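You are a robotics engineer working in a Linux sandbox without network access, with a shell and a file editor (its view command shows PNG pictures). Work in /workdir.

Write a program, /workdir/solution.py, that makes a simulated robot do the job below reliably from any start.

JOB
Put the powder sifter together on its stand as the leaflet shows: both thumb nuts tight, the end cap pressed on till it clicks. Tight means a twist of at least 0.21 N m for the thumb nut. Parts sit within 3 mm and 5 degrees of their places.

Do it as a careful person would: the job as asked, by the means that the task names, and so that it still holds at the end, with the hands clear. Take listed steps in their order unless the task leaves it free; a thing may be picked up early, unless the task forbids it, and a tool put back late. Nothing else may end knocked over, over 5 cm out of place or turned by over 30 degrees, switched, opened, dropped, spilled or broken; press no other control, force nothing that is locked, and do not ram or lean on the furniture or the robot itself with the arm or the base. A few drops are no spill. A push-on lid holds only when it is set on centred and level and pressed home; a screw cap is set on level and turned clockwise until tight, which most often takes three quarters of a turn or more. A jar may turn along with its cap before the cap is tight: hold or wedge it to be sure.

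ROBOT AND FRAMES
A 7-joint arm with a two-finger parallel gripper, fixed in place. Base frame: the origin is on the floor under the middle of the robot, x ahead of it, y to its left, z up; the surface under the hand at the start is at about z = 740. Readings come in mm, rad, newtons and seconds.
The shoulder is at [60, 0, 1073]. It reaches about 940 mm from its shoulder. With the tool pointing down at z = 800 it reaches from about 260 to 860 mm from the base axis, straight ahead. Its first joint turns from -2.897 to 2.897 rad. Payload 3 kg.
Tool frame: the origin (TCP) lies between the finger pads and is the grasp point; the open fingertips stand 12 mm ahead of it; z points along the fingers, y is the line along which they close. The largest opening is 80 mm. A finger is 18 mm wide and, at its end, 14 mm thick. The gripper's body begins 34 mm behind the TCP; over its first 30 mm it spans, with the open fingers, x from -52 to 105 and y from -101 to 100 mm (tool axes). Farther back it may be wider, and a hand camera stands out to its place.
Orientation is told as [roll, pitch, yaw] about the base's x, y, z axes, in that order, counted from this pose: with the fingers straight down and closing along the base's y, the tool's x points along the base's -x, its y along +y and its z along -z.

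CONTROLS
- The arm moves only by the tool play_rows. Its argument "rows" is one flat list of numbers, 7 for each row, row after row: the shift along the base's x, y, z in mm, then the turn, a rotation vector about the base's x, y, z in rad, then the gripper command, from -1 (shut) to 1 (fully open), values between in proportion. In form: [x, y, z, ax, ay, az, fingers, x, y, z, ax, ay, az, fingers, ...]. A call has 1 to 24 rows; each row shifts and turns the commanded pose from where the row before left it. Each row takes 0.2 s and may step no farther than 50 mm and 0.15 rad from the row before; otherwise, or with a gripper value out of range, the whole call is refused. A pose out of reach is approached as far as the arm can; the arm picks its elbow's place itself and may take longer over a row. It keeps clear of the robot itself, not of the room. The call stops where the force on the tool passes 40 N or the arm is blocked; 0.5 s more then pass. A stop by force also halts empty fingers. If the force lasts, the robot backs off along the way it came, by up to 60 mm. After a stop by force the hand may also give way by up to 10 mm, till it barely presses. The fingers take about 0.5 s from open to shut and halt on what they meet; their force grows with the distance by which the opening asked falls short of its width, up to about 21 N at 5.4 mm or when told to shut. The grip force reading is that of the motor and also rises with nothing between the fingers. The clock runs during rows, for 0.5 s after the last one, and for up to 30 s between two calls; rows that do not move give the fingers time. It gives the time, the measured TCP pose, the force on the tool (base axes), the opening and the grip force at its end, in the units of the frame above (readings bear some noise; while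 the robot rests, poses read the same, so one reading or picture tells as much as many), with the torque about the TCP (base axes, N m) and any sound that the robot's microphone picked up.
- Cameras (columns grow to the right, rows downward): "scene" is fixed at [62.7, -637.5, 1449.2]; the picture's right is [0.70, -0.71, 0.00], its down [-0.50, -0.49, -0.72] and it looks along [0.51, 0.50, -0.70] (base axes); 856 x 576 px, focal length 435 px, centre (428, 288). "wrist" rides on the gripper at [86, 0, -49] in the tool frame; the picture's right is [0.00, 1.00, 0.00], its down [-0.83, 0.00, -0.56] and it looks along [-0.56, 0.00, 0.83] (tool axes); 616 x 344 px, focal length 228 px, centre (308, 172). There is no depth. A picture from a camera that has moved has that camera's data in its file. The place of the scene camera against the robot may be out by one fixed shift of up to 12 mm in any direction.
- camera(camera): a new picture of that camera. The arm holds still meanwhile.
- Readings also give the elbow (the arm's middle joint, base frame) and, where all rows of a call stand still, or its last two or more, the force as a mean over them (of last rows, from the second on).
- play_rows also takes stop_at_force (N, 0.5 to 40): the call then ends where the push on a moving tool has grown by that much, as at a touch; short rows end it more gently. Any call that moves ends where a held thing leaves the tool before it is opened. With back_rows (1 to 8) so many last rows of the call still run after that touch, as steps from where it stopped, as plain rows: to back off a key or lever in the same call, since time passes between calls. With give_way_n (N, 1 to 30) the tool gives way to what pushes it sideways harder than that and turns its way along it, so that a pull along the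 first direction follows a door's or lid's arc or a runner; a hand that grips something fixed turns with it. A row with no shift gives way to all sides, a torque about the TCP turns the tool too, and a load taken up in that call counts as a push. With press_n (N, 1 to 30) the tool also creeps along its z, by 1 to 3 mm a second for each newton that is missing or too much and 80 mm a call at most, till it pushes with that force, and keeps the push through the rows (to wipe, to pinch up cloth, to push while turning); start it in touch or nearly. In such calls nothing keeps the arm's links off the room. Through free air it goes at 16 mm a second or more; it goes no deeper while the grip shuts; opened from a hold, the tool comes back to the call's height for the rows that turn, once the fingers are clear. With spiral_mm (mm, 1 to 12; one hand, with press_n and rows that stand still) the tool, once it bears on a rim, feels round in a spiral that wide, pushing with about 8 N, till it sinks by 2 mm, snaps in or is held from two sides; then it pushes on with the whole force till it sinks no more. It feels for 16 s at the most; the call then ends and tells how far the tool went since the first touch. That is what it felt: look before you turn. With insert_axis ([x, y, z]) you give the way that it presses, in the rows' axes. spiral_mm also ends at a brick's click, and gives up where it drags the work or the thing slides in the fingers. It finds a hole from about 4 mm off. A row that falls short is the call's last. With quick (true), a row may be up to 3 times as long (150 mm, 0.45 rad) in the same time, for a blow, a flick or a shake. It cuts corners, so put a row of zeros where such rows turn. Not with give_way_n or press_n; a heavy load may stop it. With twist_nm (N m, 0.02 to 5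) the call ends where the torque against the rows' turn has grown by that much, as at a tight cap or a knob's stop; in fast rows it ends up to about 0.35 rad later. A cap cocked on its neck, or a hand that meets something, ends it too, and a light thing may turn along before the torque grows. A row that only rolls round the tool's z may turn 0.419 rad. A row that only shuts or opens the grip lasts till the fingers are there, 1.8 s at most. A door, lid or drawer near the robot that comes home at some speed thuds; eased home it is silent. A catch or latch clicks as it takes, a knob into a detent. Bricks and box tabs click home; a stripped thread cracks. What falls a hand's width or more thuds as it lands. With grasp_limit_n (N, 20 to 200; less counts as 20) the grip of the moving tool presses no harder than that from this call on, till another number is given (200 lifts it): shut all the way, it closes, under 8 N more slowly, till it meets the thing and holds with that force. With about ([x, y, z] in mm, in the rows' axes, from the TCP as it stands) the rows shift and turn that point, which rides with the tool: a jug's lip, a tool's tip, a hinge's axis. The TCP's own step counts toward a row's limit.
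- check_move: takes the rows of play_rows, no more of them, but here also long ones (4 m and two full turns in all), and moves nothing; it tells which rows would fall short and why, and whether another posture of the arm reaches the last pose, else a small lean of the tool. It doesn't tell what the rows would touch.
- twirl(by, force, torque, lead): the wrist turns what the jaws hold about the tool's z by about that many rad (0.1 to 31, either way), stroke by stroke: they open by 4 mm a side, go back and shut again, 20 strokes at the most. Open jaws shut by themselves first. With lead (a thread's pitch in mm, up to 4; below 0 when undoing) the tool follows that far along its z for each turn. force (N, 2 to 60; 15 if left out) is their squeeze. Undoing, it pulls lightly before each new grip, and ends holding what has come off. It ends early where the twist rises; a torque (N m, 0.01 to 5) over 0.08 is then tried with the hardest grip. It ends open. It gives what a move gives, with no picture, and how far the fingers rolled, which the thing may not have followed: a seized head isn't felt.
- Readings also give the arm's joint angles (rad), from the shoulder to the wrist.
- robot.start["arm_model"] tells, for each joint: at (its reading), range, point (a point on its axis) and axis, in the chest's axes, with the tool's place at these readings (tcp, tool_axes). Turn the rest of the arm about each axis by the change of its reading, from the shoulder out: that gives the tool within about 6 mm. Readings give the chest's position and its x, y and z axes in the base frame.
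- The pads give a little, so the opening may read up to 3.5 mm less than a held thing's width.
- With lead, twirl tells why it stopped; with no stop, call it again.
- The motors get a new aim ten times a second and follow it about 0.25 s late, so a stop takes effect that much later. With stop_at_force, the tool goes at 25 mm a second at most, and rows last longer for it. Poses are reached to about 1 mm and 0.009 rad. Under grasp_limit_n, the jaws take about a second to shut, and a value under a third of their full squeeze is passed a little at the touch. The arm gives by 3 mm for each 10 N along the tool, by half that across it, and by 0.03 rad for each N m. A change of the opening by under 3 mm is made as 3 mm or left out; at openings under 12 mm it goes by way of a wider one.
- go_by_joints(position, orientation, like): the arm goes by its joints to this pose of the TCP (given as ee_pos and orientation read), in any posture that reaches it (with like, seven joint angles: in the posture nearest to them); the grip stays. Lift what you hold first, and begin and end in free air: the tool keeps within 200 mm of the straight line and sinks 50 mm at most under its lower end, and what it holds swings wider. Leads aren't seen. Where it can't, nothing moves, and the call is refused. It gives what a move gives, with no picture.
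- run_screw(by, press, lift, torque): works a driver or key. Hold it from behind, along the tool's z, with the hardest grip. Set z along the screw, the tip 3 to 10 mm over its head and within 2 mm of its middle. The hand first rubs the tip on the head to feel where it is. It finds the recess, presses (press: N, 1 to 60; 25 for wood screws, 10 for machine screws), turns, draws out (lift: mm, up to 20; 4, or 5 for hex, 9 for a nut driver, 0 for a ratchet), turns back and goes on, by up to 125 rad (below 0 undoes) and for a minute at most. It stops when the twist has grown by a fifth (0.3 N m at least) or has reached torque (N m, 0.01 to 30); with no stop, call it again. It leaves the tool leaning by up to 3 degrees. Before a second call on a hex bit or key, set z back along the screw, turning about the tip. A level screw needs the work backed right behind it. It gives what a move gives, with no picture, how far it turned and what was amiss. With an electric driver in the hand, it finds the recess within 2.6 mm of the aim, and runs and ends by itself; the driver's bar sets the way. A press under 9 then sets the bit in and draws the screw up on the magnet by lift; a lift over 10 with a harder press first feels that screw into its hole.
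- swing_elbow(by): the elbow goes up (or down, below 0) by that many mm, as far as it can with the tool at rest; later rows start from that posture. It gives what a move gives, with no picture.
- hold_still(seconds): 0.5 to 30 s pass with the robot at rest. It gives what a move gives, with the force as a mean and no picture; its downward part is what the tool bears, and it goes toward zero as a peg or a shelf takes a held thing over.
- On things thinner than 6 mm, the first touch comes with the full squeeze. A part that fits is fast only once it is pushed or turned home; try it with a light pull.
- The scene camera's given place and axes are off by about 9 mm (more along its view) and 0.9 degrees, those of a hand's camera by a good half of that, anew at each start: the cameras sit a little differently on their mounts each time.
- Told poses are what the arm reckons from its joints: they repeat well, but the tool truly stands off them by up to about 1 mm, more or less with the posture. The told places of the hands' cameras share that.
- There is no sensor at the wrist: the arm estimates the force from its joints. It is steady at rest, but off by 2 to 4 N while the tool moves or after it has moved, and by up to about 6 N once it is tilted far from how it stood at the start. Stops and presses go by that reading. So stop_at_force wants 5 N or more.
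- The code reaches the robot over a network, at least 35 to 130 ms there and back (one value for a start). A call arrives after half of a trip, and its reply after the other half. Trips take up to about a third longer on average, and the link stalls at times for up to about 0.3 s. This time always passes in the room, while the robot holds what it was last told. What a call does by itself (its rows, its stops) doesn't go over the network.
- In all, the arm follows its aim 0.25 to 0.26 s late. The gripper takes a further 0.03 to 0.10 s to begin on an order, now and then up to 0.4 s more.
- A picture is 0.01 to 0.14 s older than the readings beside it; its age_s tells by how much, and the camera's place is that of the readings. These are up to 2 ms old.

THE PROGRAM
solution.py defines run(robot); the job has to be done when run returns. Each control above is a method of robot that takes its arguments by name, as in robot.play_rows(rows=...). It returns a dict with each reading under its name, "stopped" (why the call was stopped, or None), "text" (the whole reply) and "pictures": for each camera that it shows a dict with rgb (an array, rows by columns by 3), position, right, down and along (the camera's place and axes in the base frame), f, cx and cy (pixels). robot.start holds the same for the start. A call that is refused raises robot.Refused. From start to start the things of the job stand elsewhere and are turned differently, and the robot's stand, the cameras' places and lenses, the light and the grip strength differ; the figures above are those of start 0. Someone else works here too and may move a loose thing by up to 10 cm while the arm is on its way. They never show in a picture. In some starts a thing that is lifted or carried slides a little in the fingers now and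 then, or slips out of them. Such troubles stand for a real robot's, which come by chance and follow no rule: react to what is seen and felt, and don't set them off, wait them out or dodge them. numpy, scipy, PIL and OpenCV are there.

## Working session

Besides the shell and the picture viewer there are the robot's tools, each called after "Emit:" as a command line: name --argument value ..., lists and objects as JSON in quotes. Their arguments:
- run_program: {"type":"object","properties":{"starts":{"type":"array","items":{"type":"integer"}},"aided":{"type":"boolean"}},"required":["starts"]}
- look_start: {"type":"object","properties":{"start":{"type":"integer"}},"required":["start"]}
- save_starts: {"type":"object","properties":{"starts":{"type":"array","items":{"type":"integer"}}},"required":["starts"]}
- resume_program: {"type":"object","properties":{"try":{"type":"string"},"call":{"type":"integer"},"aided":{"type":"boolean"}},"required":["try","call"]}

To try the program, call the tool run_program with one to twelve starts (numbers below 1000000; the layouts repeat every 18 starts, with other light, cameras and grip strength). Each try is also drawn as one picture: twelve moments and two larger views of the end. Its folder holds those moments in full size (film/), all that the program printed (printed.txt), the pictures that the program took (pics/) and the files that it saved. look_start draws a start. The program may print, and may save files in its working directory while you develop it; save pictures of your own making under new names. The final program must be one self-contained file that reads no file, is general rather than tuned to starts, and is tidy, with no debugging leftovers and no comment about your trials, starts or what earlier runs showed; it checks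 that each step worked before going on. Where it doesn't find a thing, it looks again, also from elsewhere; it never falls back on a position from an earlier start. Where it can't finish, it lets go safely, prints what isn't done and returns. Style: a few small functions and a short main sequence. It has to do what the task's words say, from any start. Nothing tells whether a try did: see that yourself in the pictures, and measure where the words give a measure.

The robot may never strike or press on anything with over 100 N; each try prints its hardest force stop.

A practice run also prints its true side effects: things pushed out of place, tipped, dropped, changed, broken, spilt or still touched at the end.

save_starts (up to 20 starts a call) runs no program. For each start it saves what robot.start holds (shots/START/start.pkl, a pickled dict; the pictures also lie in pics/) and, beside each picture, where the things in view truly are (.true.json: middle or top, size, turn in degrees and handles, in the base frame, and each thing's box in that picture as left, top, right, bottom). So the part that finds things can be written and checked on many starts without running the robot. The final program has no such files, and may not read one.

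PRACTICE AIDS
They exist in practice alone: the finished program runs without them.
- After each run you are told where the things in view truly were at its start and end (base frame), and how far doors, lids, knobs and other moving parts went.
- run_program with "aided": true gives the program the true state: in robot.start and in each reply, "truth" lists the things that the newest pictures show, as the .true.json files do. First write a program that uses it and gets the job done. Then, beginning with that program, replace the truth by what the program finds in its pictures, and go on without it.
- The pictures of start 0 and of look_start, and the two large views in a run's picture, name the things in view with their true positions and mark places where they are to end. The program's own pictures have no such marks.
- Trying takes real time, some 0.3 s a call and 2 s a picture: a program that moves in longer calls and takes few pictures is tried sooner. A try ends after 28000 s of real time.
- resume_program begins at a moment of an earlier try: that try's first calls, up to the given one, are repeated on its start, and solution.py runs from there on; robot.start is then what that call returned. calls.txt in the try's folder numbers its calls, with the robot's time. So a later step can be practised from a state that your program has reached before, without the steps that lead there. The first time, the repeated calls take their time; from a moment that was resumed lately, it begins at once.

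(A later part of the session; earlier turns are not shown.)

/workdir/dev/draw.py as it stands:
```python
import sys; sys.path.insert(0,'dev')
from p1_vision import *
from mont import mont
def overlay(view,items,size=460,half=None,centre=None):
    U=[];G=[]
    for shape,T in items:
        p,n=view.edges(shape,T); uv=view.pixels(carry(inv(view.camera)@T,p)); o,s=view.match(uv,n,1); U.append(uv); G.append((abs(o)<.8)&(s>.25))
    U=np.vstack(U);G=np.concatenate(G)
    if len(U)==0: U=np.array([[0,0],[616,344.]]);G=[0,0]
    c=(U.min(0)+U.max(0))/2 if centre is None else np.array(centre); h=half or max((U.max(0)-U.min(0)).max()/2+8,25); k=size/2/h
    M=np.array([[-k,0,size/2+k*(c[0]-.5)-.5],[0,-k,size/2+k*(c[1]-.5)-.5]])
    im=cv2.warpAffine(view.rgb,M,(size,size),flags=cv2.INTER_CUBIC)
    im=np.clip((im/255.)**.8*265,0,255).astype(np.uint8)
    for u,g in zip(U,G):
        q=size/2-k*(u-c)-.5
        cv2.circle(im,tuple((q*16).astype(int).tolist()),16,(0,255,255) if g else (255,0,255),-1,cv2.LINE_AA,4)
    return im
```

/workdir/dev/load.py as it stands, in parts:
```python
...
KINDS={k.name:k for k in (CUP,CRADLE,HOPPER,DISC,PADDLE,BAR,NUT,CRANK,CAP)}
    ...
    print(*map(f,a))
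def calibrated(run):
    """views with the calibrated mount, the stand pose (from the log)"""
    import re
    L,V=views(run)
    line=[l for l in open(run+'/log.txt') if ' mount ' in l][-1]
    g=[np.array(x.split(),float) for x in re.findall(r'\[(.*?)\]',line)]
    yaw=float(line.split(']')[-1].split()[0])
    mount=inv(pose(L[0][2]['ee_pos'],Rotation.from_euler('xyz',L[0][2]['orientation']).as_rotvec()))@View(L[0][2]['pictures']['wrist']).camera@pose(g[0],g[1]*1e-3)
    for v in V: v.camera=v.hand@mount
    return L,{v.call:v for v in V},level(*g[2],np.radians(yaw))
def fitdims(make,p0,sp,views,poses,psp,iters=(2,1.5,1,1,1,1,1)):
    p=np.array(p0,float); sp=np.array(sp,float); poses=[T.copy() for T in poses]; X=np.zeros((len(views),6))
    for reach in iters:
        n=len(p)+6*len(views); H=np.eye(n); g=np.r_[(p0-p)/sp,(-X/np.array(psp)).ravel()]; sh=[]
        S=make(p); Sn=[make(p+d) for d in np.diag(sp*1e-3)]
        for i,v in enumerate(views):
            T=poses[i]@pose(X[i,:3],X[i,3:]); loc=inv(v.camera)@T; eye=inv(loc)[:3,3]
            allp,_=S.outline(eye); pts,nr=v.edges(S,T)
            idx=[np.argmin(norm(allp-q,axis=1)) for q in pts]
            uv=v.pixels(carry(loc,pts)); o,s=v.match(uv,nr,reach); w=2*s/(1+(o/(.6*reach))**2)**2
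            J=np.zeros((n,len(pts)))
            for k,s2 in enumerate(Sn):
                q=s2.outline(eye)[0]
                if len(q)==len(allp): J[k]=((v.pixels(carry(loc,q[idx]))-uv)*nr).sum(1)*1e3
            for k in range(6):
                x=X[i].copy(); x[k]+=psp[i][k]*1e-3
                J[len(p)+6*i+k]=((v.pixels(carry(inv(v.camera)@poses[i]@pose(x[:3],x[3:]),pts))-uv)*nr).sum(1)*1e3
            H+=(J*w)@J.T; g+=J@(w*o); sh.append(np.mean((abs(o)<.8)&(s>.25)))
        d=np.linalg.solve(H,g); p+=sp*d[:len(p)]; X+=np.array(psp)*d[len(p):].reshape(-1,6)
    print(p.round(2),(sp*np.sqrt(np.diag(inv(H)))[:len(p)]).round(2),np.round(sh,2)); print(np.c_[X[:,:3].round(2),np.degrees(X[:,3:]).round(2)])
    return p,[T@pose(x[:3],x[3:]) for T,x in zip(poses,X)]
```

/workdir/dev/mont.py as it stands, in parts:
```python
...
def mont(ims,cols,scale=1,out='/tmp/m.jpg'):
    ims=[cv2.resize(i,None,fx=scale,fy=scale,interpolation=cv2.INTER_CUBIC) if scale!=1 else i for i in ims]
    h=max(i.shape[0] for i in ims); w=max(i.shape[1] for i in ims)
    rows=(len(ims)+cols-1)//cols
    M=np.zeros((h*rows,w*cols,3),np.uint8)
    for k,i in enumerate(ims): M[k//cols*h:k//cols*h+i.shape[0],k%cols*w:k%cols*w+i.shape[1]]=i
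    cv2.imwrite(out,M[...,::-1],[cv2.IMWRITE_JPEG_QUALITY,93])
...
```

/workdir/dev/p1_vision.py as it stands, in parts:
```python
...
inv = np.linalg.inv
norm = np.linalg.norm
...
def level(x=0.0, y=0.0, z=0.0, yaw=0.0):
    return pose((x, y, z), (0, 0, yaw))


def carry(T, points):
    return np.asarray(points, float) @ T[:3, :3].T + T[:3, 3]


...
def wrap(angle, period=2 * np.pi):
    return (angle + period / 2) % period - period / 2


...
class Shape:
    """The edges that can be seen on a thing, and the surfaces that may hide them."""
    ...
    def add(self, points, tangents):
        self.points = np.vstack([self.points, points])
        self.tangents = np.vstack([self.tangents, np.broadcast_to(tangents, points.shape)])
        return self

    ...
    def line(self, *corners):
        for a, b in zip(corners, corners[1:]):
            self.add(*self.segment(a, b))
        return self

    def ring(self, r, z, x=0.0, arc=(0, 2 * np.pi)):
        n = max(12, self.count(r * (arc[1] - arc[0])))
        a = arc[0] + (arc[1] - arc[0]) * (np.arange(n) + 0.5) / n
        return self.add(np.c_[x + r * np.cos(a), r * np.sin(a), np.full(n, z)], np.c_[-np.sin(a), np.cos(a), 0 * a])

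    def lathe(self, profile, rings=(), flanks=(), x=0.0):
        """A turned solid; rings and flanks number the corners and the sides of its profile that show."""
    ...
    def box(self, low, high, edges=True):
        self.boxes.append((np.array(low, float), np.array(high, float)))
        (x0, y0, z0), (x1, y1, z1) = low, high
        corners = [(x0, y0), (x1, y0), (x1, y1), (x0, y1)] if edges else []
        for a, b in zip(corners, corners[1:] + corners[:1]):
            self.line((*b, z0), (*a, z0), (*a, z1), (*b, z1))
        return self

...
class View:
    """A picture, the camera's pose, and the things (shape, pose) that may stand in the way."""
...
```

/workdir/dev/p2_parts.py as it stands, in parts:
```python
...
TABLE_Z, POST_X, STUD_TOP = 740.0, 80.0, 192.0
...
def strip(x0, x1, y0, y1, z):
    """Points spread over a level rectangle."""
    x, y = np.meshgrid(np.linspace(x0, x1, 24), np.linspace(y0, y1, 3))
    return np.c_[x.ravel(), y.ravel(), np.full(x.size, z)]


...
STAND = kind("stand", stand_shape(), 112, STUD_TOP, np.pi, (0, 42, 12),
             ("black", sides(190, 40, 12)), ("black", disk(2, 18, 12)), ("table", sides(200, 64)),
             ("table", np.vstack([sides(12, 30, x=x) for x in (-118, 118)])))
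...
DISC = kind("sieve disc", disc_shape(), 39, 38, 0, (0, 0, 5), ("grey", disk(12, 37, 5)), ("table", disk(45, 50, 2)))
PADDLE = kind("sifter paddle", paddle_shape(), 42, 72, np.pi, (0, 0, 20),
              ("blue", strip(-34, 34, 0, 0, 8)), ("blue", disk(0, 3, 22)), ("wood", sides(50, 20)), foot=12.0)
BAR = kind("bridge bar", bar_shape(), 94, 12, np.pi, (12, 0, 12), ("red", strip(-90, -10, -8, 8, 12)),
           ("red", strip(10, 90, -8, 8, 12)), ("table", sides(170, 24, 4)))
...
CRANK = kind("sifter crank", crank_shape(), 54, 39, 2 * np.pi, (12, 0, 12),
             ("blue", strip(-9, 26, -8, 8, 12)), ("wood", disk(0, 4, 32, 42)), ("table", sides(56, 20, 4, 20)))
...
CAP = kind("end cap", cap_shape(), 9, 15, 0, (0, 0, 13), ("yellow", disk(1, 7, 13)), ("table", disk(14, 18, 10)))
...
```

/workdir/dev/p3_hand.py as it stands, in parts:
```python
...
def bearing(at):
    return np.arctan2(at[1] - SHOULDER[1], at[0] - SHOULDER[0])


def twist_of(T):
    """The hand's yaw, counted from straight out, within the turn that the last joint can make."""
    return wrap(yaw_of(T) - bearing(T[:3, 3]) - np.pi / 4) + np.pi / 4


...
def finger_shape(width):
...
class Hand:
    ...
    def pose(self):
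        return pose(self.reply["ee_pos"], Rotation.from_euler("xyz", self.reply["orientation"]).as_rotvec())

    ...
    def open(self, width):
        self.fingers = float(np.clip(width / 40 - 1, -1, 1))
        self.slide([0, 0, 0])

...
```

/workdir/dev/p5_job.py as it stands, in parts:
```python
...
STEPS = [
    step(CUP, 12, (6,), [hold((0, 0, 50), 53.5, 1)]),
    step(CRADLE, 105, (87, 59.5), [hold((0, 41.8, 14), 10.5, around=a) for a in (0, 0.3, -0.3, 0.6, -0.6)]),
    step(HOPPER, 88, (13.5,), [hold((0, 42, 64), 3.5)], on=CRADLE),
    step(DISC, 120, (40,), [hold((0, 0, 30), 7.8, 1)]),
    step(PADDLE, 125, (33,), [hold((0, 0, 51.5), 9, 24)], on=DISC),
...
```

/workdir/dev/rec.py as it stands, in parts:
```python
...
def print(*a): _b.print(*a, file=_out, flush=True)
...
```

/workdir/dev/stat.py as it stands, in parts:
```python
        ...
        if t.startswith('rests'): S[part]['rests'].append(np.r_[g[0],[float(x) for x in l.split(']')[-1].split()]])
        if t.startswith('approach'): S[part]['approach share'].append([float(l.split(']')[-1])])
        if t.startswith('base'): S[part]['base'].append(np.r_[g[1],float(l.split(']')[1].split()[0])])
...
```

View /tmp/m.jpg

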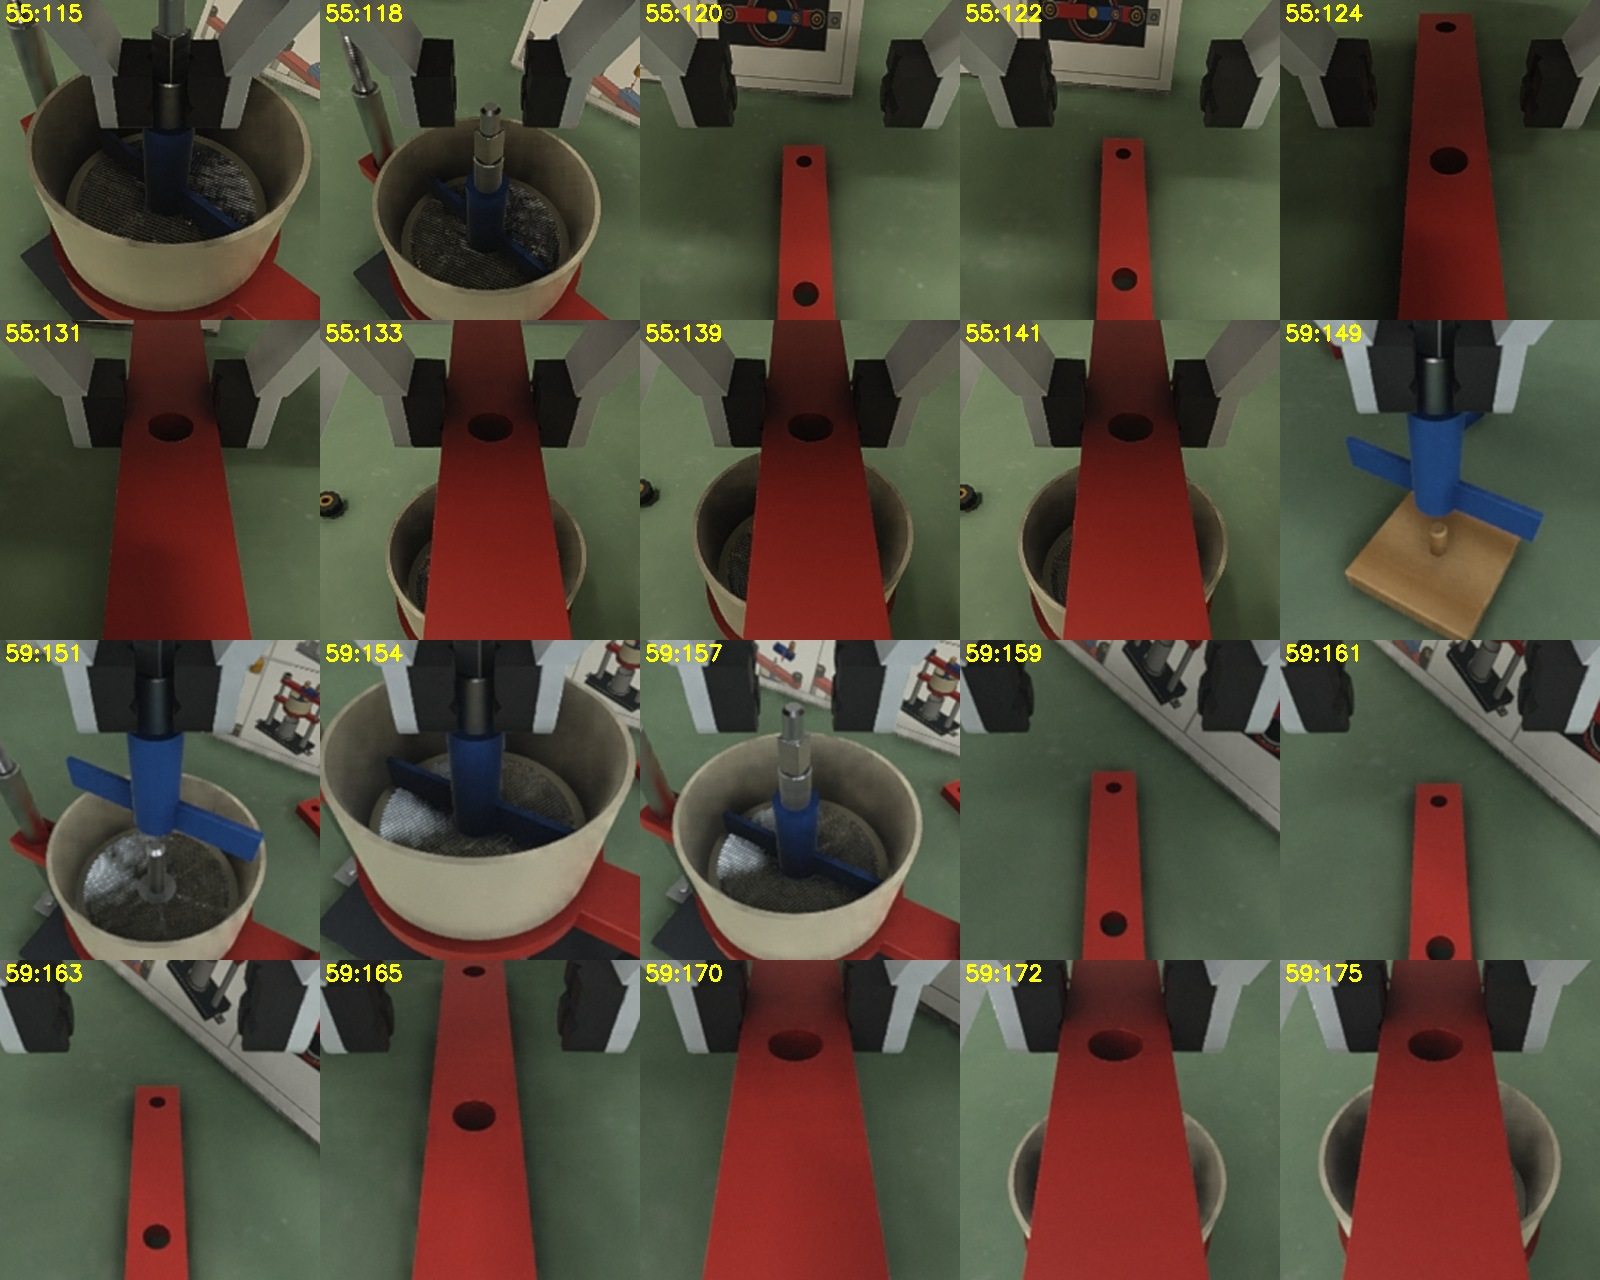

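```bash
cd /workdir && sed -n '/end cap$/,$p' runs/014_start57/log.txt | grep "base\|lowered\|rests\|press\|touch" | cut -c1-120; sed -n '/^1[89][0-9] thumb nut/,/TROUBLE/p' runs/014_start56/log.txt | tail -4 | cut -c1-150; grep -h "twists\|  rest \|twirl" runs/014_start5[5-8]/log.txt | cut -c1-150 | grep -v "None"; cat > dev/dims3.py <<'EOF'
exec(open('/workdir/dev/load.py').read())
RUNS=sorted(glob.glob('runs/014_*'))
CAL={r:calibrated(r) for r in RUNS}
def samples(part,kinds=('approach','rests')):
    out=[]
    for r in RUNS:
        L,D,stand=CAL[r]; cur=None
        for l in open(r+'/log.txt'):
            t=l[4:].strip()
            if t in KINDS: cur=t
            if cur==part.name and t.split()[0] in kinds:
                v=D[int(l[:3])]; ts=[x for x in v.truth or [] if x['name']==part.name]
                if not ts: continue
                x=min(ts,key=lambda x:norm(x['centre']-v.hand[:3,3]))
                if norm(x['centre']-v.hand[:3,3])>130: continue
                T=level(*x['centre'],np.radians(x['yaw']))@pose((-21 if part is CRANK else 0,0,-part.height/2))
                if t.startswith('approach'): T[2,3]=stand[2,3]+part.foot
                else:
                    j=[j for j in STEPS if j.part is part][0]; T[2,3]=stand[2,3]+(191 if part is CAP else j.seat[2,3])
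                    k=STEPS.index(j); v.screens=v.screens[:1]+[(STAND.shape,stand)]+[(e.part.shape,stand@e.seat) for e in STEPS[:k]]
                out.append((v,T))
    return out
def go(part,mk,p0,sp,n=10,**k):
    S=samples(part,**k)
    p,Ts=fitdims(mk,np.array(p0,float),sp,[v for v,_ in S],[T for _,T in S],[(.5,.5,.2,.003,.003,.015 if part.period else 1e-6)]*len(S))
    d=np.array([v.hand[:3,:3].T@(T2-T)[:3,3] for (v,T),T2 in zip(S,Ts)]); print('mean shift in hand frame',d.mean(0).round(2),d.std(0).round(2))
    return [overlay(v,[(mk(p),T)],size=400) for (v,_),T in list(zip(S,Ts))[:n]]
EOF
sed -i 's/; print(np.c_\[X\[:,:3\].round(2),np.degrees(X\[:,3:\]).round(2)\])//' dev/load.py
cat > /tmp/a.py <<'EOF'
exec(open('/workdir/dev/dims3.py').read())
def pad(p):
    rh,zh,rs,zs,hw,zq,rt,zc,rc,zt,bl,bt,bh=p
    shape = Shape(1.2).lathe([(rh, 0), (rh, zh), (rs, zh), (rs, zs), (0, zs)], rings=(1, 3), flanks=(0, 2))
    shape.box((-bl, -bt, 0), (bl, bt, bh)).box((-hw, -hw, zs), (hw, hw, zq))
    return shape.lathe([(rt, zq), (rt, zc), (rc, zt), (0, zt)], rings=(2,), flanks=(0,))
ims=go(PADDLE,pad,[8,38,5,51.8,3.4,63.4,3,71,1.9,72,37,1.5,12],[.3,1,.3,1,.3,1,.3,.3,.3,.2,.3,.3,.5],4)
def crank(p):
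    x0,x1,hw,h,q,rk,zk,rt,zt,xk=p
    shape = Shape(1.2).box((x0, -hw, 0), (x1, hw, h))
    shape.line((q, q, h), (-q, q, h), (-q, -q, h), (q, -q, h), (q, q, h))
    return shape.lathe([(7, 12), (rk, 14), (rk, zk), (rt, zt), (0, zt)], flanks=(1,), x=xk)
ims+=go(CRANK,crank,[-11,53,11,12,4,8,36,5.7,39,42],[.3,.3,.3,.3,.3,.3,.1,.1,.1,.5],4)
def cap(p):
    r0,z0,r1,z1=p
    return Shape(0.8).lathe([(r0, z0), (r1, z1), (5, 14.5), (0, 15)], rings=(0, 1), flanks=(0,))
ims+=go(CAP,cap,[8.9,0,8.9,13],[.3,.5,.3,1],4)
mont(ims,4)
EOF
python /tmp/a.py
```

```text
265   base [-0.1 -0.3] 0.40 [-0.7 1.4]
269   lowered [0.3 0.0 10.0] [-0.2 -0.2 5.9] [0.7 -1.0 1.3] stopped in row 7: the force on the tool changed by
272   base [-0.5 -0.6] 0.40 [-0.9 0.8]
274   lowered [-0.3 0.3 9.5] [-0.3 0.2 5.9] [2.0 -1.0 0.7] stopped in row 7: the force on the tool changed by
277   base [-0.6 -0.7] 0.57 [-0.9 0.7]
279   lowered [1.2 0.2 10.7] [1.3 0.3 6.6] [1.2 -1.6 0.6] stopped in row 6: the force on the tool changed by
282   base [-0.4 -0.3] 0.27 [-1.0 1.2]
285   lowered [-0.9 0.1 10.1] [-0.7 -0.1 5.9] [0.7 -1.1 0.7] stopped in row 7: the force on the tool changed by
288   base [-0.3 -0.3] 0.20 [-1.0 1.3]
292   lowered [0.3 1.0 10.3] [0.5 1.2 7.6] [-0.1 -1.7 0.0] stopped in row 5: the force on the tool changed by
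295   base [-0.6 -0.6] 0.70 [-0.9 0.8]
300   lowered [0.3 -0.5 11.4] [0.4 -0.6 5.9] [0.6 -1.7 -0.2] stopped in row 9: the force on the tool changed by
303   base [-0.4 -0.4] 0.30 [-0.9 1.1]
306   lowered [1.5 1.2 9.8] [1.4 1.8 7.6] [0.9 -0.8 0.1] stopped in row 3: the force on the tool changed by
309   base [-0.5 -0.5] 0.40 [-0.9 1.0]
311   lowered [-1.3 -1.6 11.5] [-0.8 -1.4 1.2] [0.2 -1.2 1.7] stopped in row 13: the force on the tool changed b
317   touch  stopped in row 8: the force on the tool changed by as much as was asked; the commanded pose now lies on the
318   press 14 [0.2 0.6 28.0] [-0.9 -2.3 14.1] snap
322   rests [0.4 0.9 1.6] 0.00 0.96
191 thumb nut
191   grip 23.30 [0.0 0.0 17.0] gaps [41.0 39.0 29.5 24.5 16.2 20.7] twist 1.51 lean 7.00 stretch 532.05
195   approach [0.2 -0.1 -0.3] [184.2 593.8 739.9] 0.55
199 TROUBLE the fingers met something over the thumb nut
254   twirl 0.37 2 the twist at the wrist rose to the torque asked for [-0.2 0.2 19.2] [-0.002 0.016 2.054]
274   twists [0.04 0.29 0.4 0.44 0.39 0.26 0.34 0.43 0.34 0.25 0.16 0.21 0.32 0.42 0.49] [27.8 27.8 27.8 27.8 28.1 28.3 28.3 28.3 28.3 28.1 27.8 27.6 
275   rest 0.13 0.40
302   twirl 0.19 2 the twist at the wrist rose to the torque asked for [0.1 -0.4 18.1] [-0.003 -0.005 1.992]
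309   twists [-0.02 0.14 0.18 0.37 0.43 0.49] [28.1 27.6 27.6 27.6 27.6] 22.30
310   rest 0.03 0.48
172   twirl 4.97 4 the twist at the wrist rose to the torque asked for [0.6 0.7 20.0] [0 -0.017 1.894]
188   twists [0.22 0.34 0.38 0.54 0.5 0.65 0.55 0.46 0.44 0.46 0.44 0.1 0.1 0.43 0.44] [27.5 27.5 27.5 27.5 27.5 27.5 27.9 27.9 27.9 27.9 27.7 27.5 27
189   rest -0.19 0.64
249   twirl 3.65 4 the twist at the wrist rose to the torque asked for [0.5 0.2 16.9] [0.011 0 2.707]
256   twists [0.03 0.46 0.51 0.69] [27.5 27.5 27.5] 43.30
257   rest 0.02 0.66
176   twirl 3.65 4 the twist at the wrist rose to the torque asked for [-0.0 -0.4 18.8] [0.004 0.01 -3.1]
189   twists [0.17 0.44 0.39 0.29 0.35 0.17 0.28 0.53 0.73] [28.1 28.1 28.1 27.7 27.4 27.4 27.4 27.4] 35.90
190   rest 0.19 0.55
216   twirl 3.65 4 the twist at the wrist rose to the torque asked for [-0.3 0.1 17.7] [-0.007 0.004 2.932]
229   twists [0.2 0.49 0.4 0.36 0.34 0.28 0.06 0.57 0.65 0.64 0.75] [28.1 28.1 28.1 28.1 27.7 27.4 27.4 27.4 27.4 27.7] 35.60
230   rest 0.22 0.54
182   twirl 3.65 4 the twist at the wrist rose to the torque asked for [0.3 0.9 17.8] [0 0.01 2.834]
187   twists [-0.18 0.12 0.45] [27.7 27.7] 40.00
188   rest 0.00 0.54
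216   twirl 3.21 4 the twist at the wrist rose to the torque asked for [0.5 -0.1 18.1] [0 -0.03 2.164]
223   twists [-0.08 0.37 0.37 0.5] [27.4 27.4 27.4] 39.60
224   rest -0.11 0.59bash:  3790 Killed                     python /tmp/a.py
```

View /tmp/m.jpg

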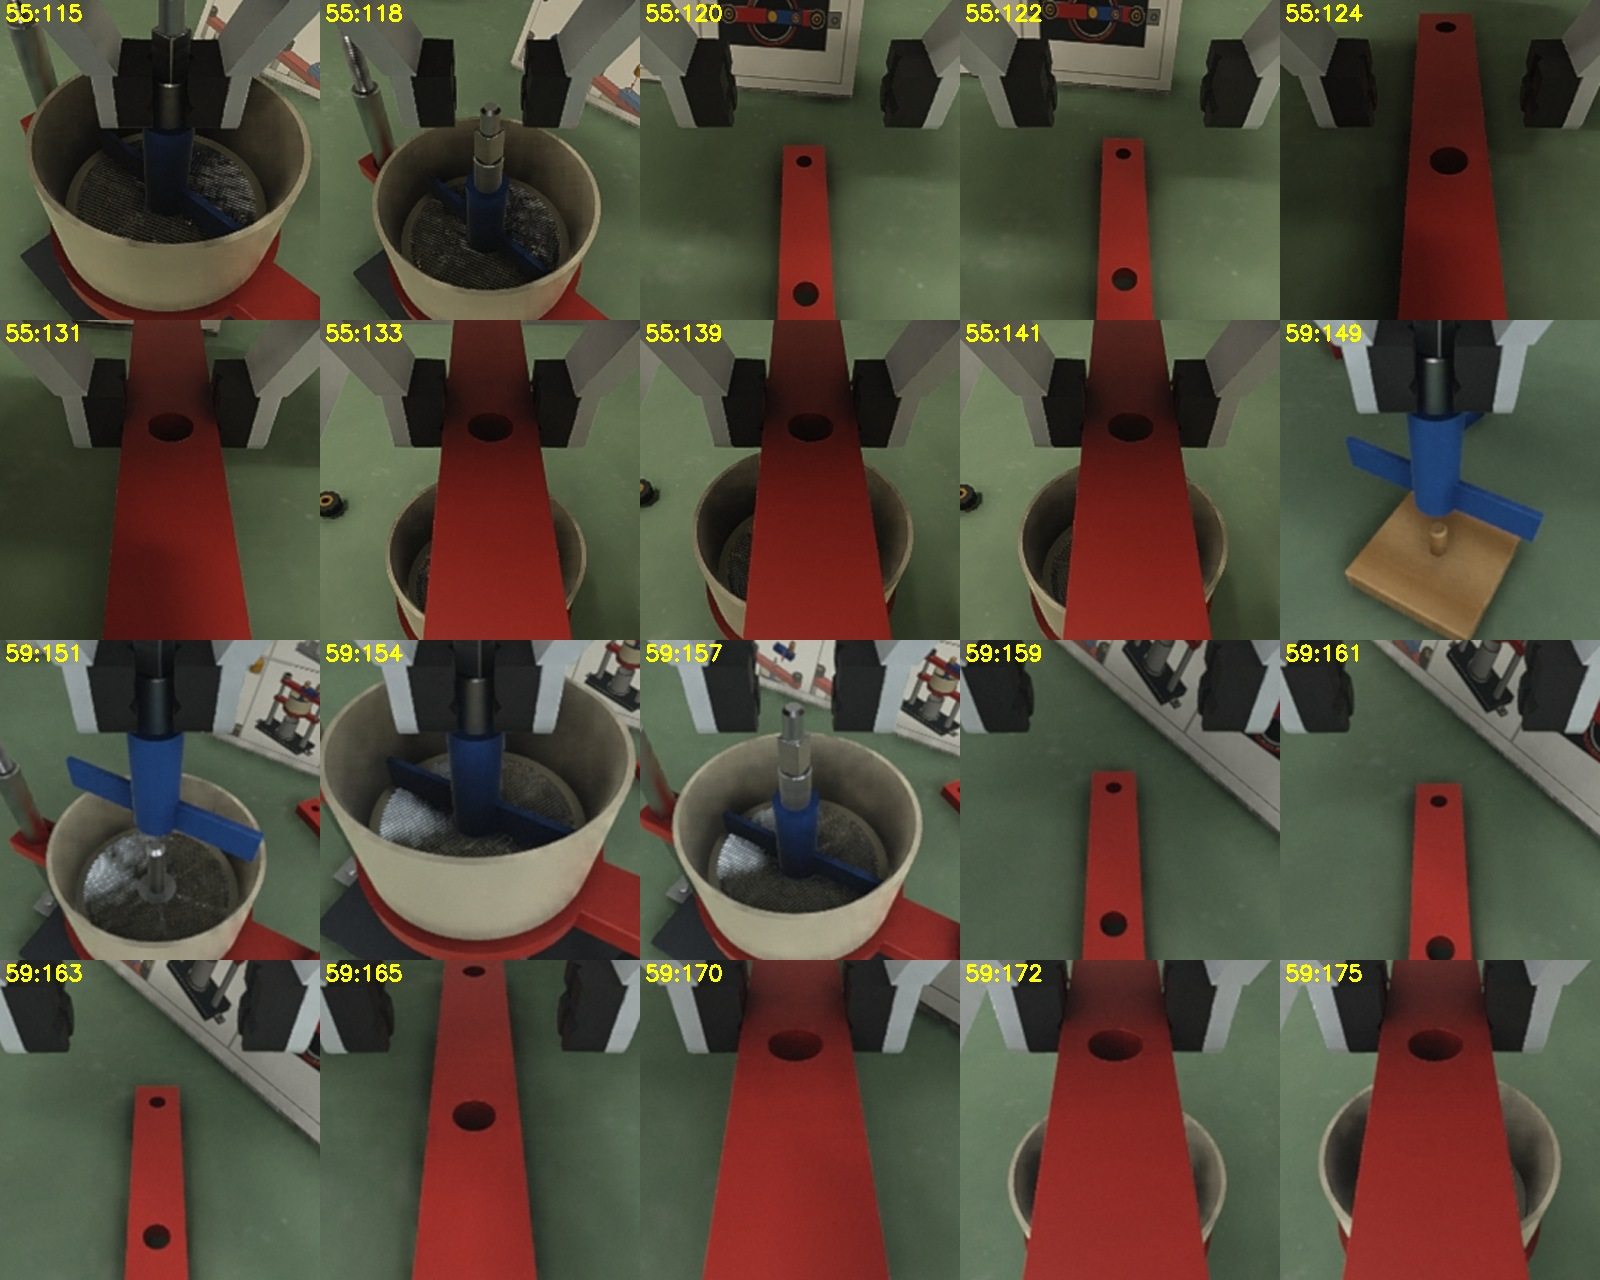

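```bash
cd /workdir && free -m | head -2; df -h /workdir | tail -1; du -sh runs; python - <<'EOF'
p='dev/load.py'; s=open(p).read()
a=s.index('def calibrated(run):'); b=s.index('def fitdims(')
s=s[:a]+'''def hand_of(r): return pose(r['ee_pos'],Rotation.from_euler('xyz',r['orientation']).as_rotvec())
class Lazy:
    def __init__(s,L,mount): s.L,s.mount=L,mount
    def __iter__(s): return (i for i,(n,kw,r) in enumerate(s.L) if n=='camera')
    def __getitem__(s,i):
        last=next(r for n,kw,r in s.L[i::-1] if 'ee_pos' in r); r=s.L[i][2]
        v=View(r['pictures']['wrist']); v.hand=hand_of(last); v.width=last['gripper_width']; v.camera=v.hand@s.mount
        v.screens=[(finger_shape(v.width),v.hand)]; v.call=i; v.truth=r.get('truth'); return v
def calibrated(run):
    import re
    L=pickle.load(open(run+'/rec.pkl','rb'))
    line=[l for l in open(run+'/log.txt') if ' mount ' in l][-1]
    g=[np.array(x.split(),float) for x in re.findall(r'\\[(.*?)\\]',line)]
    yaw=float(line.split(']')[-1].split()[0])
    mount=inv(hand_of(L[0][2]))@View(L[0][2]['pictures']['wrist']).camera@pose(g[0],g[1]*1e-3)
    return L,Lazy(L,mount),level(*g[2],np.radians(yaw))
'''+s[b:]
open(p,'w').write(s)
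EOF
python /tmp/a.py; cat > /tmp/b.py <<'EOF'
exec(open('/workdir/dev/load.py').read())
L,D,stand=calibrated('runs/014_start57')
for c in (269,274,279,285,292,300,306,311): print(c,carry(inv(stand),L[c][2]['ee_pos']).round(1),np.round(L[c][2]['orientation'],3))
print([t for t in L[322][2]['truth'] if t['name'] in('end cap','sifter crank')],stand[:3,3])
L,D,stand=calibrated('runs/014_start56')
for c in range(195,201): print(c,L[c][0],L[c][2].get('ee_pos'),L[c][2].get('orientation'),L[c][2].get('ft_force'),L[c][2].get('stopped'),np.reshape(L[c][1].get('rows',[]),(-1,7)).sum(0).round(2), L[c][2].get('joint angles'))
print(stand[:3,3])
EOF
python /tmp/b.py
```

```text
               total        used        free      shared  buff/cache   available
Mem:            3984         253        3819          13          70        3730
/dev/vda        252G  2.7G   79G   4% /
1.3G	runs
[ 8.02 37.96  5.13 51.01  3.45 63.08  2.98 71.    2.01 71.71 36.98  1.5  12.05] [0.02 0.1  0.03 0.09 0.02 0.09 0.04 0.3  0.04 0.07 0.05 0.3  0.07] [0.94 0.73 0.87 0.8  0.92 0.83 0.88 0.77 0.86 0.82 0.93 0.84]
mean shift in hand frame [ 0.86 -0.11  0.07] [0.29 0.29 0.09]
[-11.06  52.94  10.89  11.44   3.98   8.06  36.     5.7   39.    42.21] [0.08 0.08 0.02 0.07 0.04 0.03 0.1  0.1  0.1  0.09] [0.97 0.92 0.89 0.7  0.92 0.87 0.91 0.78 0.93 0.73]
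mean shift in hand frame [0.11 0.07 0.02] [0.18 0.3  0.14]
[ 9.12  0.12  9.06 13.  ] [0.04 0.18 0.02 0.15] [0.96 0.96 0.95 0.96 0.99 0.97 0.89 0.93 0.96 0.97]
mean shift in hand frame [-0.02 -0.09 -0.01] [0.35 0.31 0.14]
269 [ -1.2   1.3 211. ] [-0.012  0.003  2.361]
274 [ -1.4   0.7 211. ] [-0.001 -0.003  2.361]
279 [ -2.    1.8 211.6] [-0.001 -0.003  2.361]
285 [ -1.4   1.  210.9] [-0.002 -0.002  2.361]
292 [ -2.9   1.6 212.5] [-0.002 -0.003  2.362]
300 [ -1.1   1.5 211. ] [-0.002 -0.003  2.36 ]
306 [ -3.7   2.2 212.6] [-0.009 -0.004  2.36 ]
311 [  0.1   0.8 206.3] [ 0.    -0.001  2.359]
[{'name': 'sifter crank', 'centre': [305.0, 515.0, 937.0], 'size': [64.0, 22.0, 39.0], 'yaw': -45.0, 'tilt': 1, 'foot_top_z': [917.0, 957.0]}, {'name': 'end cap', 'centre': [290.0, 531.0, 939.0], 'size': [18.0, 18.0, 15.0], 'yaw': 98.0, 'tilt': 0, 'foot_top_z': [931.0, 946.0]}] [289.5 530.6 740.2]
195 camera None None None None [0. 0. 0. 0. 0. 0. 0.] None
196 play_rows [184.5, 594.2, 779.3] [0.003, 0.119, 2.885] [-0.8, -1.5, 0.8] None [-0.01 -0.26  0.    0.    0.01  0.    0.19] [0.871, 0.742, 0.522, 1.918, -0.759, 0.703, -0.988]
197 play_rows [183.9, 593.3, 779.2] [0.002, 0.127, 2.876] [-0.3, -0.7, -0.5] None [-0.31 -0.36 -0.3   0.   -0.   -0.    0.19] [0.88, 0.738, 0.515, 1.922, -0.764, 0.703, -0.969]
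198 play_rows [184.4, 593.7, 779.5] [-0.005, 0.117, 2.874] [-0.4, -0.7, -1.5] None [ 0.29  0.54 -0.2   0.    0.    0.    0.19] [0.871, 0.737, 0.518, 1.925, -0.763, 0.689, -0.972]
199 play_rows [184.5, 597.1, 764.6] [-0.017, 0.12, 2.876] [-0.7, -2.1, 0.4] stopped in row 8: the arm was blocked (hand on something outside); the commanded pose is now the measured one [  0.     0.   -22.62   0.     0.     0.     1.56] [0.894, 0.771, 0.492, 1.906, -0.794, 0.665, -0.951]
200 play_rows [185.3, 597.6, 764.2] [-0.012, 0.124, 2.878] [-1.4, -1.5, -0.8] None [0.  0.  0.  0.  0.  0.  1.3] [0.894, 0.775, 0.492, 1.901, -0.791, 0.674, -0.956]
[289.4 459.7 740.1]
```

View /tmp/m.jpg

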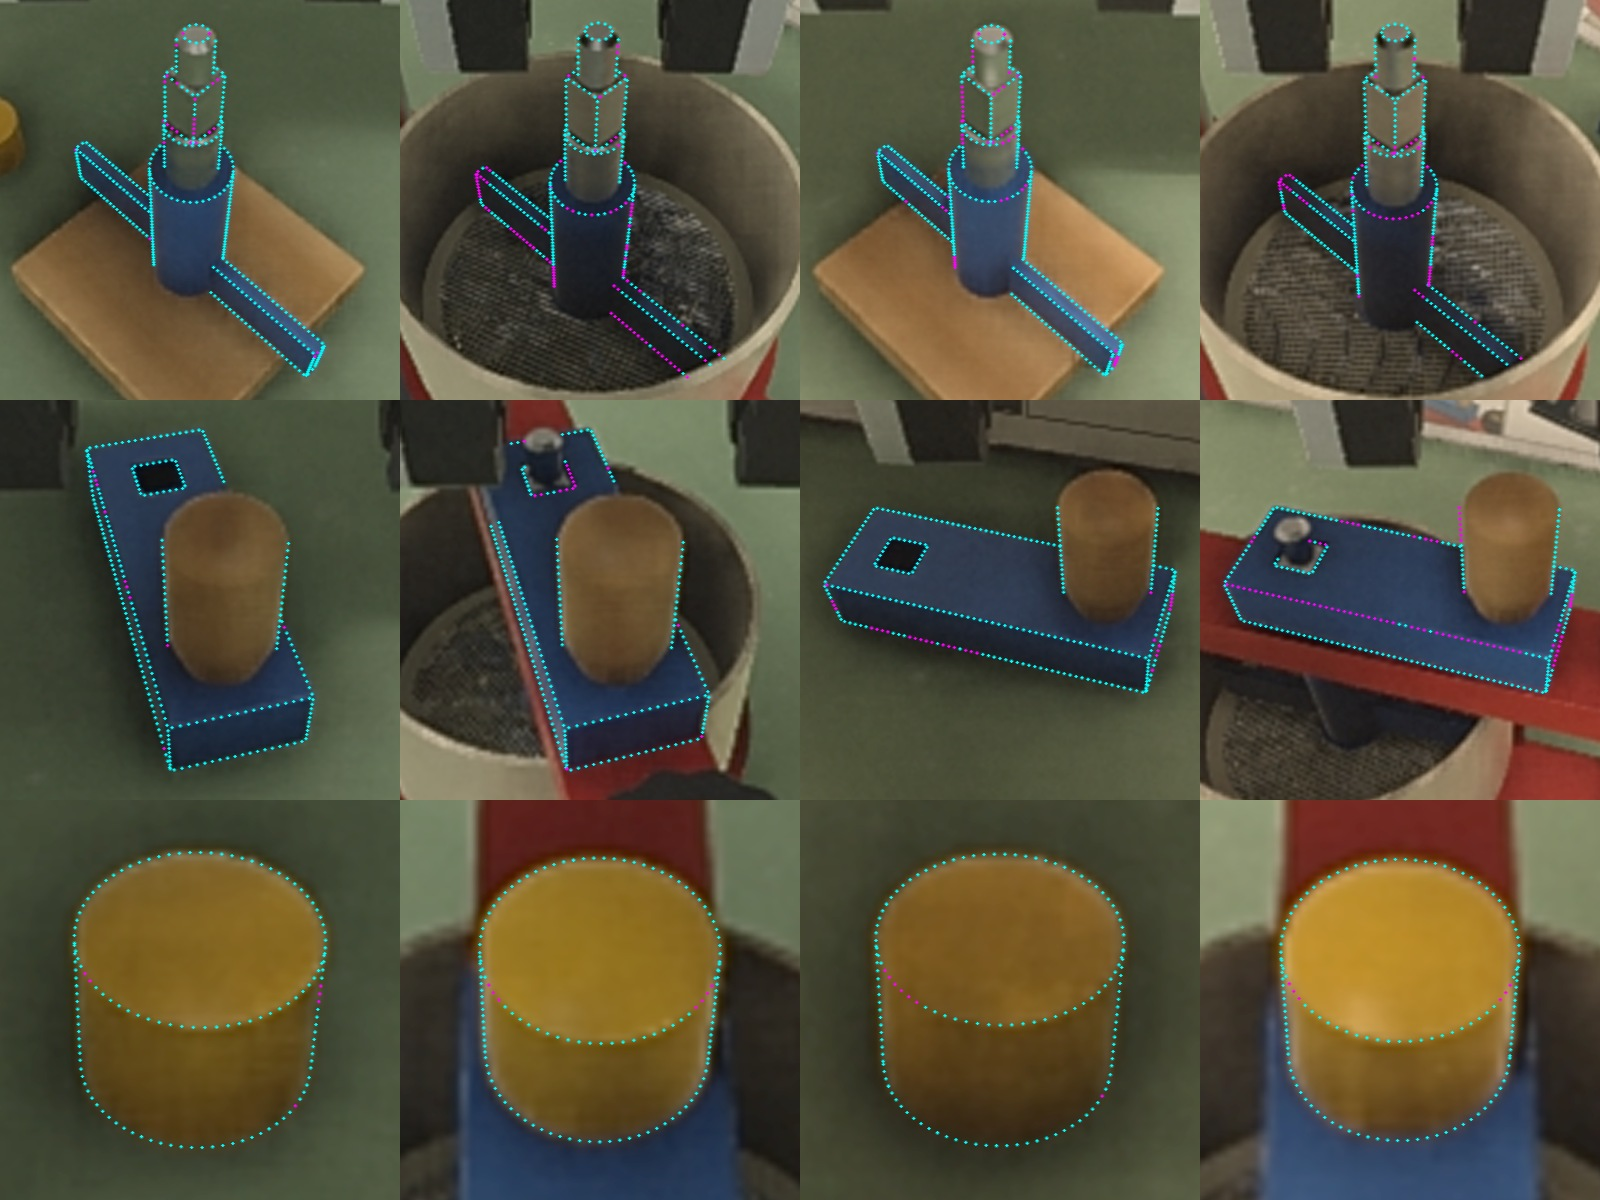

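```bash
cd /workdir && cat > /tmp/b.py <<'EOF'
exec(open('/workdir/dev/load.py').read())
for run in sorted(glob.glob('runs/01[34]_*')):
    L,D,stand=calibrated(run); out=[]
    for l in open(run+'/log.txt'):
        if l[4:].strip().split()[0] in ('approach','lowered'):
            r=next(r for n,kw,r in L[int(l[:3])::-1] if 'ee_pos' in r); T=hand_of(r); q=r['joint angles']
            out.append(f"{q[2]:.2f}/{wrap(q[6]+twist_of(T)):.2f}")
    print(run[-2:],'bearing %.2f'%bearing(stand[:3,3]),' '.join(out[:22]))
EOF
python /tmp/b.py; cat > /tmp/a.py <<'EOF'
exec(open('/workdir/dev/dims3.py').read())
STEPS[4].seat=level(0,0,126)
def pad(p):
    rh,zh,rs,zs,hw,zq,rt,zc,rc,zt,bl,bt,bh,b0=p
    shape = Shape(1.2).lathe([(rh, 0), (rh, zh), (rs, zh), (rs, zs), (0, zs)], rings=(0, 1, 3), flanks=(0, 2))
    shape.box((-bl, -bt, b0), (bl, bt, bh)).box((-hw, -hw, zs), (hw, hw, zq))
    return shape.lathe([(rt, zq), (rt, zc), (rc, zt), (0, zt)], rings=(2,), flanks=(0,))
ims=go(PADDLE,pad,[8,38.7,5,51.8,3.4,63.8,3,71,1.9,72.3,37,1.5,12.7,.7],[.3,1,.3,1,.3,1,.3,.3,.3,.5,.3,.3,1,1],4)
def disc(p):
    R,h,r1,r2,rp,rc,zt=p
    return Shape(1.5).lathe([(0, 0), (R, 0), (R, h), (r1, h), (r2, h), (rp, h), (rp, 36.6), (rc, zt), (0, zt)], rings=(1, 2, 3, 4, 7), flanks=(5,))
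ims=go(DISC,disc,[39,5,35,9,4,2.6,38],[.3,.5,.5,.5,.2,.3,.5],4)
def bar(p):
    l,w,h,r,rc=p
    return Shape().box((-l, -w, 0), (l, w, h)).ring(r, h, -POST_X).ring(r, h, POST_X).ring(rc, h)
RUNS=[r for r in RUNS if r[-2:] not in('55','59')]
go(BAR,bar,[93,12,12,4.4,5.5],[.3,.3,.3,.3,.3],4)
EOF
python /tmp/a.py
```

```text
53 bearing 0.38 -0.04/-0.02 -0.25/-0.12 -0.16/-0.11 -0.33/-0.07 -0.30/-0.12 -0.01/-0.00 -0.31/0.04 -0.37/-0.23 -0.62/-0.05 -0.88/0.04 -0.26/0.02 -0.34/-0.30 -0.35/0.04 -0.26/-0.31 -0.18/-0.03 -0.17/-0.03 -0.17/-0.03 -0.16/-0.03 0.25/0.24 0.07/-0.03 0.06/-0.04 0.06/-0.03
54 bearing -0.49 -0.30/-0.17 -0.28/-0.19 -0.19/-0.09 -0.12/-0.06 -0.18/-0.09 -0.06/-0.03 -0.21/-0.07 -0.35/-0.27 -0.23/-0.09 -0.37/-0.19 -0.22/-0.07 -0.38/-0.15 -0.07/-0.02 -0.17/-0.16 -0.05/-0.04 -0.05/-0.04 0.13/-0.11 -0.03/-0.26 -0.02/-0.29 -0.43/-0.28 -0.12/-0.05 -0.24/-0.20
55 bearing 1.06 0.43/0.19 0.49/0.32 0.62/0.06 0.80/0.08 0.57/0.26 0.63/0.25 0.33/0.17 0.53/0.23 0.28/0.15 0.53/0.20 0.27/0.14 0.69/0.21 0.69/0.21 0.69/0.21 0.69/0.22 0.69/0.21 0.69/0.21 0.69/0.21 0.69/0.21 0.69/0.21 0.69/0.21 0.22/0.12
56 bearing 1.11 0.12/0.07 -0.03/-0.01 0.08/0.03 0.01/0.01 0.19/0.11 0.07/0.02 -0.11/-0.07 0.01/0.00 -0.31/-0.08 0.06/-0.01 -0.02/-0.01 0.20/0.03 0.28/0.20 0.22/0.15 0.52/0.54 0.23/0.36 0.20/0.15 0.20/0.15 0.29/0.16 0.44/0.02 0.18/0.26 0.43/0.04
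57 bearing 1.16 -0.01/-0.01 -0.04/-0.02 0.09/0.06 0.31/0.12 0.23/0.11 0.28/0.16 0.18/0.07 -0.02/-0.00 0.14/0.06 -0.12/-0.06 0.16/0.04 -0.15/-0.13 0.26/0.08 0.08/0.11 0.37/0.12 0.37/0.11 0.29/0.30 0.57/0.12 0.29/0.22 0.61/0.13 0.42/0.44 0.62/0.17
58 bearing 1.06 0.33/0.16 0.16/0.12 0.20/0.24 0.23/0.39 0.29/0.15 0.26/0.10 0.18/0.13 0.24/0.10 0.01/0.01 0.29/0.09 0.12/0.04 0.10/0.03 0.40/0.36 0.30/0.24 0.52/0.18 0.25/0.19 0.51/0.15 0.30/0.23 0.56/0.17 0.60/0.16 0.63/-0.21
59 bearing 1.16 -0.19/-0.11 -0.34/-0.15 -0.33/-0.23 -0.18/-0.17 -0.26/-0.30 -0.17/-0.10 -0.34/-0.10 -0.44/-0.30 -0.37/-0.13 -0.54/-0.26 -0.36/-0.11 -0.25/-0.14 -0.18/-0.04 -0.17/-0.04 -0.17/-0.04 -0.16/-0.04 -0.15/-0.04 -0.15/-0.04 -0.14/-0.04 -0.13/-0.04 -0.13/-0.03 -0.12/-0.03
60 bearing 1.08 0.02/0.01 -0.04/-0.02 -0.04/-0.02 -0.10/-0.06 0.05/0.02 -0.15/-0.02 -0.26/-0.08 -0.21/0.00 -0.41/-0.14 -0.18/-0.05 -0.32/-0.16 0.00/0.01 0.06/0.06 0.09/0.02 0.24/0.16 0.61/-0.04 0.41/0.19 0.56/0.10 0.28/0.36 0.62/0.14
[ 7.94 38.38  5.1  51.46  3.39 63.55  2.95 71.    2.03 71.81 36.8   1.5  12.69  0.93] [0.02 0.12 0.03 0.11 0.02 0.11 0.04 0.3  0.05 0.1  0.06 0.3  0.12 0.14] [0.91 0.69 0.86 0.74 0.92 0.82 0.88 0.77 0.87 0.78 0.92 0.84]
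mean shift in hand frame [ 0.14 -0.09  0.  ] [0.28 0.31 0.05]
[39.07  4.7  34.89  9.11  3.99  2.53 37.76] [0.04 0.1  0.04 0.03 0.02 0.04 0.09] [0.92 0.85 0.92 0.88 0.94 0.9  0.78 0.8  0.9  0.86 0.94 0.83]
mean shift in hand frame [0.48 0.04 0.07] [0.27 0.28 0.23]
[93.04 12.   11.73  4.6   5.71] [0.07 0.01 0.08 0.03 0.04] [1.   0.97 1.   0.99 0.99 1.   0.97 0.99 1.  ]
mean shift in hand frame [-0.07 -0.27 -0.03] [0.42 0.34 0.2 ]
```

```bash
cd /workdir && sed -n 3,16p runs/014_start59/log.txt | cut -c1-200; cat > /tmp/b.py <<'EOF'
exec(open('/workdir/dev/load.py').read())
L,D,stand=calibrated('runs/014_start59')
for c in range(34,43): print(c,L[c][0],L[c][2].get('clock'),L[c][2].get('ee_pos'),L[c][2].get('gripper_width'),L[c][2].get('heard'),(L[c][2].get('stopped') or '')[:50])
print(np.cumsum(np.reshape(L[40][1]['rows'],(-1,7)),0)[:,:3].round())
seen=set()
for c in range(30,64):
    for t in L[c][2].get('truth') or []:
        if t['name']=='end cap' and str(t) not in seen: seen.add(str(t)); print(c,t)
EOF
python /tmp/b.py
```

```text
 30 catch cup
 30 MAKE ROOM end cap 288.19
 30   grip 56.14 [0.0 0.0 16.9] gaps [11.3 21.9 27.9 17.7 46.8 19.6] twist -0.09 lean 21.00 stretch 657.56
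 34   approach [-2.0 -1.0 0.8] [338.0 596.2 742.1] 0.98
 39   held [-0.1 -0.3 0.0] [-0.0 -0.0 -0.0] [-0.2 -0.3 0.0] [-0.0 -0.2 -0.0] 0.97 0.97 16.60 
 39     true-est (hand) [1.3 0.4 -2.1] tilt 0 est 0.04
 39   seating 8.25 [54.3 46.9 17.2 35.7 51.1 99.0] -1.16
 40 TROUBLE the arm was stopped on its way (stopped in row 12: the held thing left the tool; the commanded pose is now the measured one)
 61 survey 9 bar[498. 560.]0.98 disc[365. 267.]0.97 crank[558. 407.]0.89 cradle[353. 692.]0.86 cup[218. 404.]0.73 hopper[123. 677.]0.70 nut[ 75. 753.]0.65 paddle[544. 267.]0.63 cap[419. 439.]0.60 nut[
 61   grip 42.42 [0.0 0.0 50.0] gaps [50.1 60.4 42.4 82.3 30.3 99.0] twist 0.37 lean 0.00 stretch 353.52
 65   approach [-1.0 2.0 0.0] [216.5 405.9 741.3] 0.80
 70   held [0.2 -0.3 -0.4] [0.0 -0.1 0.0] [0.4 -0.3 -0.4] [0.0 -0.3 0.0] 0.69 0.69 54.40 
 70     true-est (hand) [0.1 -0.3 -0.5] tilt 0 est 0.07
 70   seating 39.17 [32.2 48.5 33.4 10.0 14.4 64.4] 0.67
34 camera None None None None 
35 play_rows 116.0 [338.2, 596.0, 781.4] 37.2 None 
36 play_rows 118.2 [338.5, 596.3, 759.2] 37.2 None 
37 play_rows 119.6 [338.4, 596.3, 759.1] 16.6 None 
38 play_rows 121.0 [338.0, 595.9, 793.9] 16.6 None 
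39 camera None None None None 
40 play_rows 124.0 [415.0, 398.8, 979.2] 0.0 thud stopped in row 12: the held thing left the tool; t
41 play_rows 125.4 [415.3, 398.5, 979.3] 10.0 None 
42 play_rows 126.5 [415.1, 398.3, 1039.1] 10.0 None 
[[   0.    0.   37.]
 [   0.    0.   74.]
 [   0.    0.  111.]
 [   0.    0.  148.]
 [   0.    0.  185.]
 [  12.  -30.  185.]
 [  24.  -60.  185.]
 [  35.  -90.  185.]
 [  47. -120.  185.]
 [  59. -150.  185.]
 [  71. -180.  185.]
 [  83. -210.  185.]
 [  94. -240.  185.]
 [ 106. -270.  185.]
 [ 118. -300.  185.]
 [ 130. -330.  185.]
 [ 142. -360.  185.]
 [ 153. -390.  185.]
 [ 165. -420.  185.]
 [ 165. -420.  148.]
 [ 165. -420.  110.]
 [ 165. -420.   72.]
 [ 165. -420.   34.]
 [ 165. -420.   -4.]]
30 {'name': 'end cap', 'centre': [337.0, 597.0, 748.0], 'size': [18.0, 18.0, 15.0], 'yaw': -93.0, 'tilt': 0, 'foot_top_z': [740.0, 755.0]}
37 {'name': 'end cap', 'centre': [338.0, 597.0, 748.0], 'size': [18.0, 18.0, 15.0], 'yaw': -93.0, 'tilt': 0, 'foot_top_z': [740.0, 755.0]}
38 {'name': 'end cap', 'centre': [338.0, 596.0, 782.0], 'size': [18.0, 18.0, 15.0], 'yaw': -93.0, 'tilt': 0, 'foot_top_z': [775.0, 790.0]}
40 {'name': 'end cap', 'centre': [415.0, 445.0, 750.0], 'size': [18.0, 18.0, 15.0], 'yaw': -131.0, 'tilt': 85, 'foot_top_z': [738.0, 762.0]}
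41 {'name': 'end cap', 'centre': [417.0, 442.0, 749.0], 'size': [18.0, 18.0, 15.0], 'yaw': -130.0, 'tilt': 90, 'foot_top_z': [738.0, 760.0]}
```

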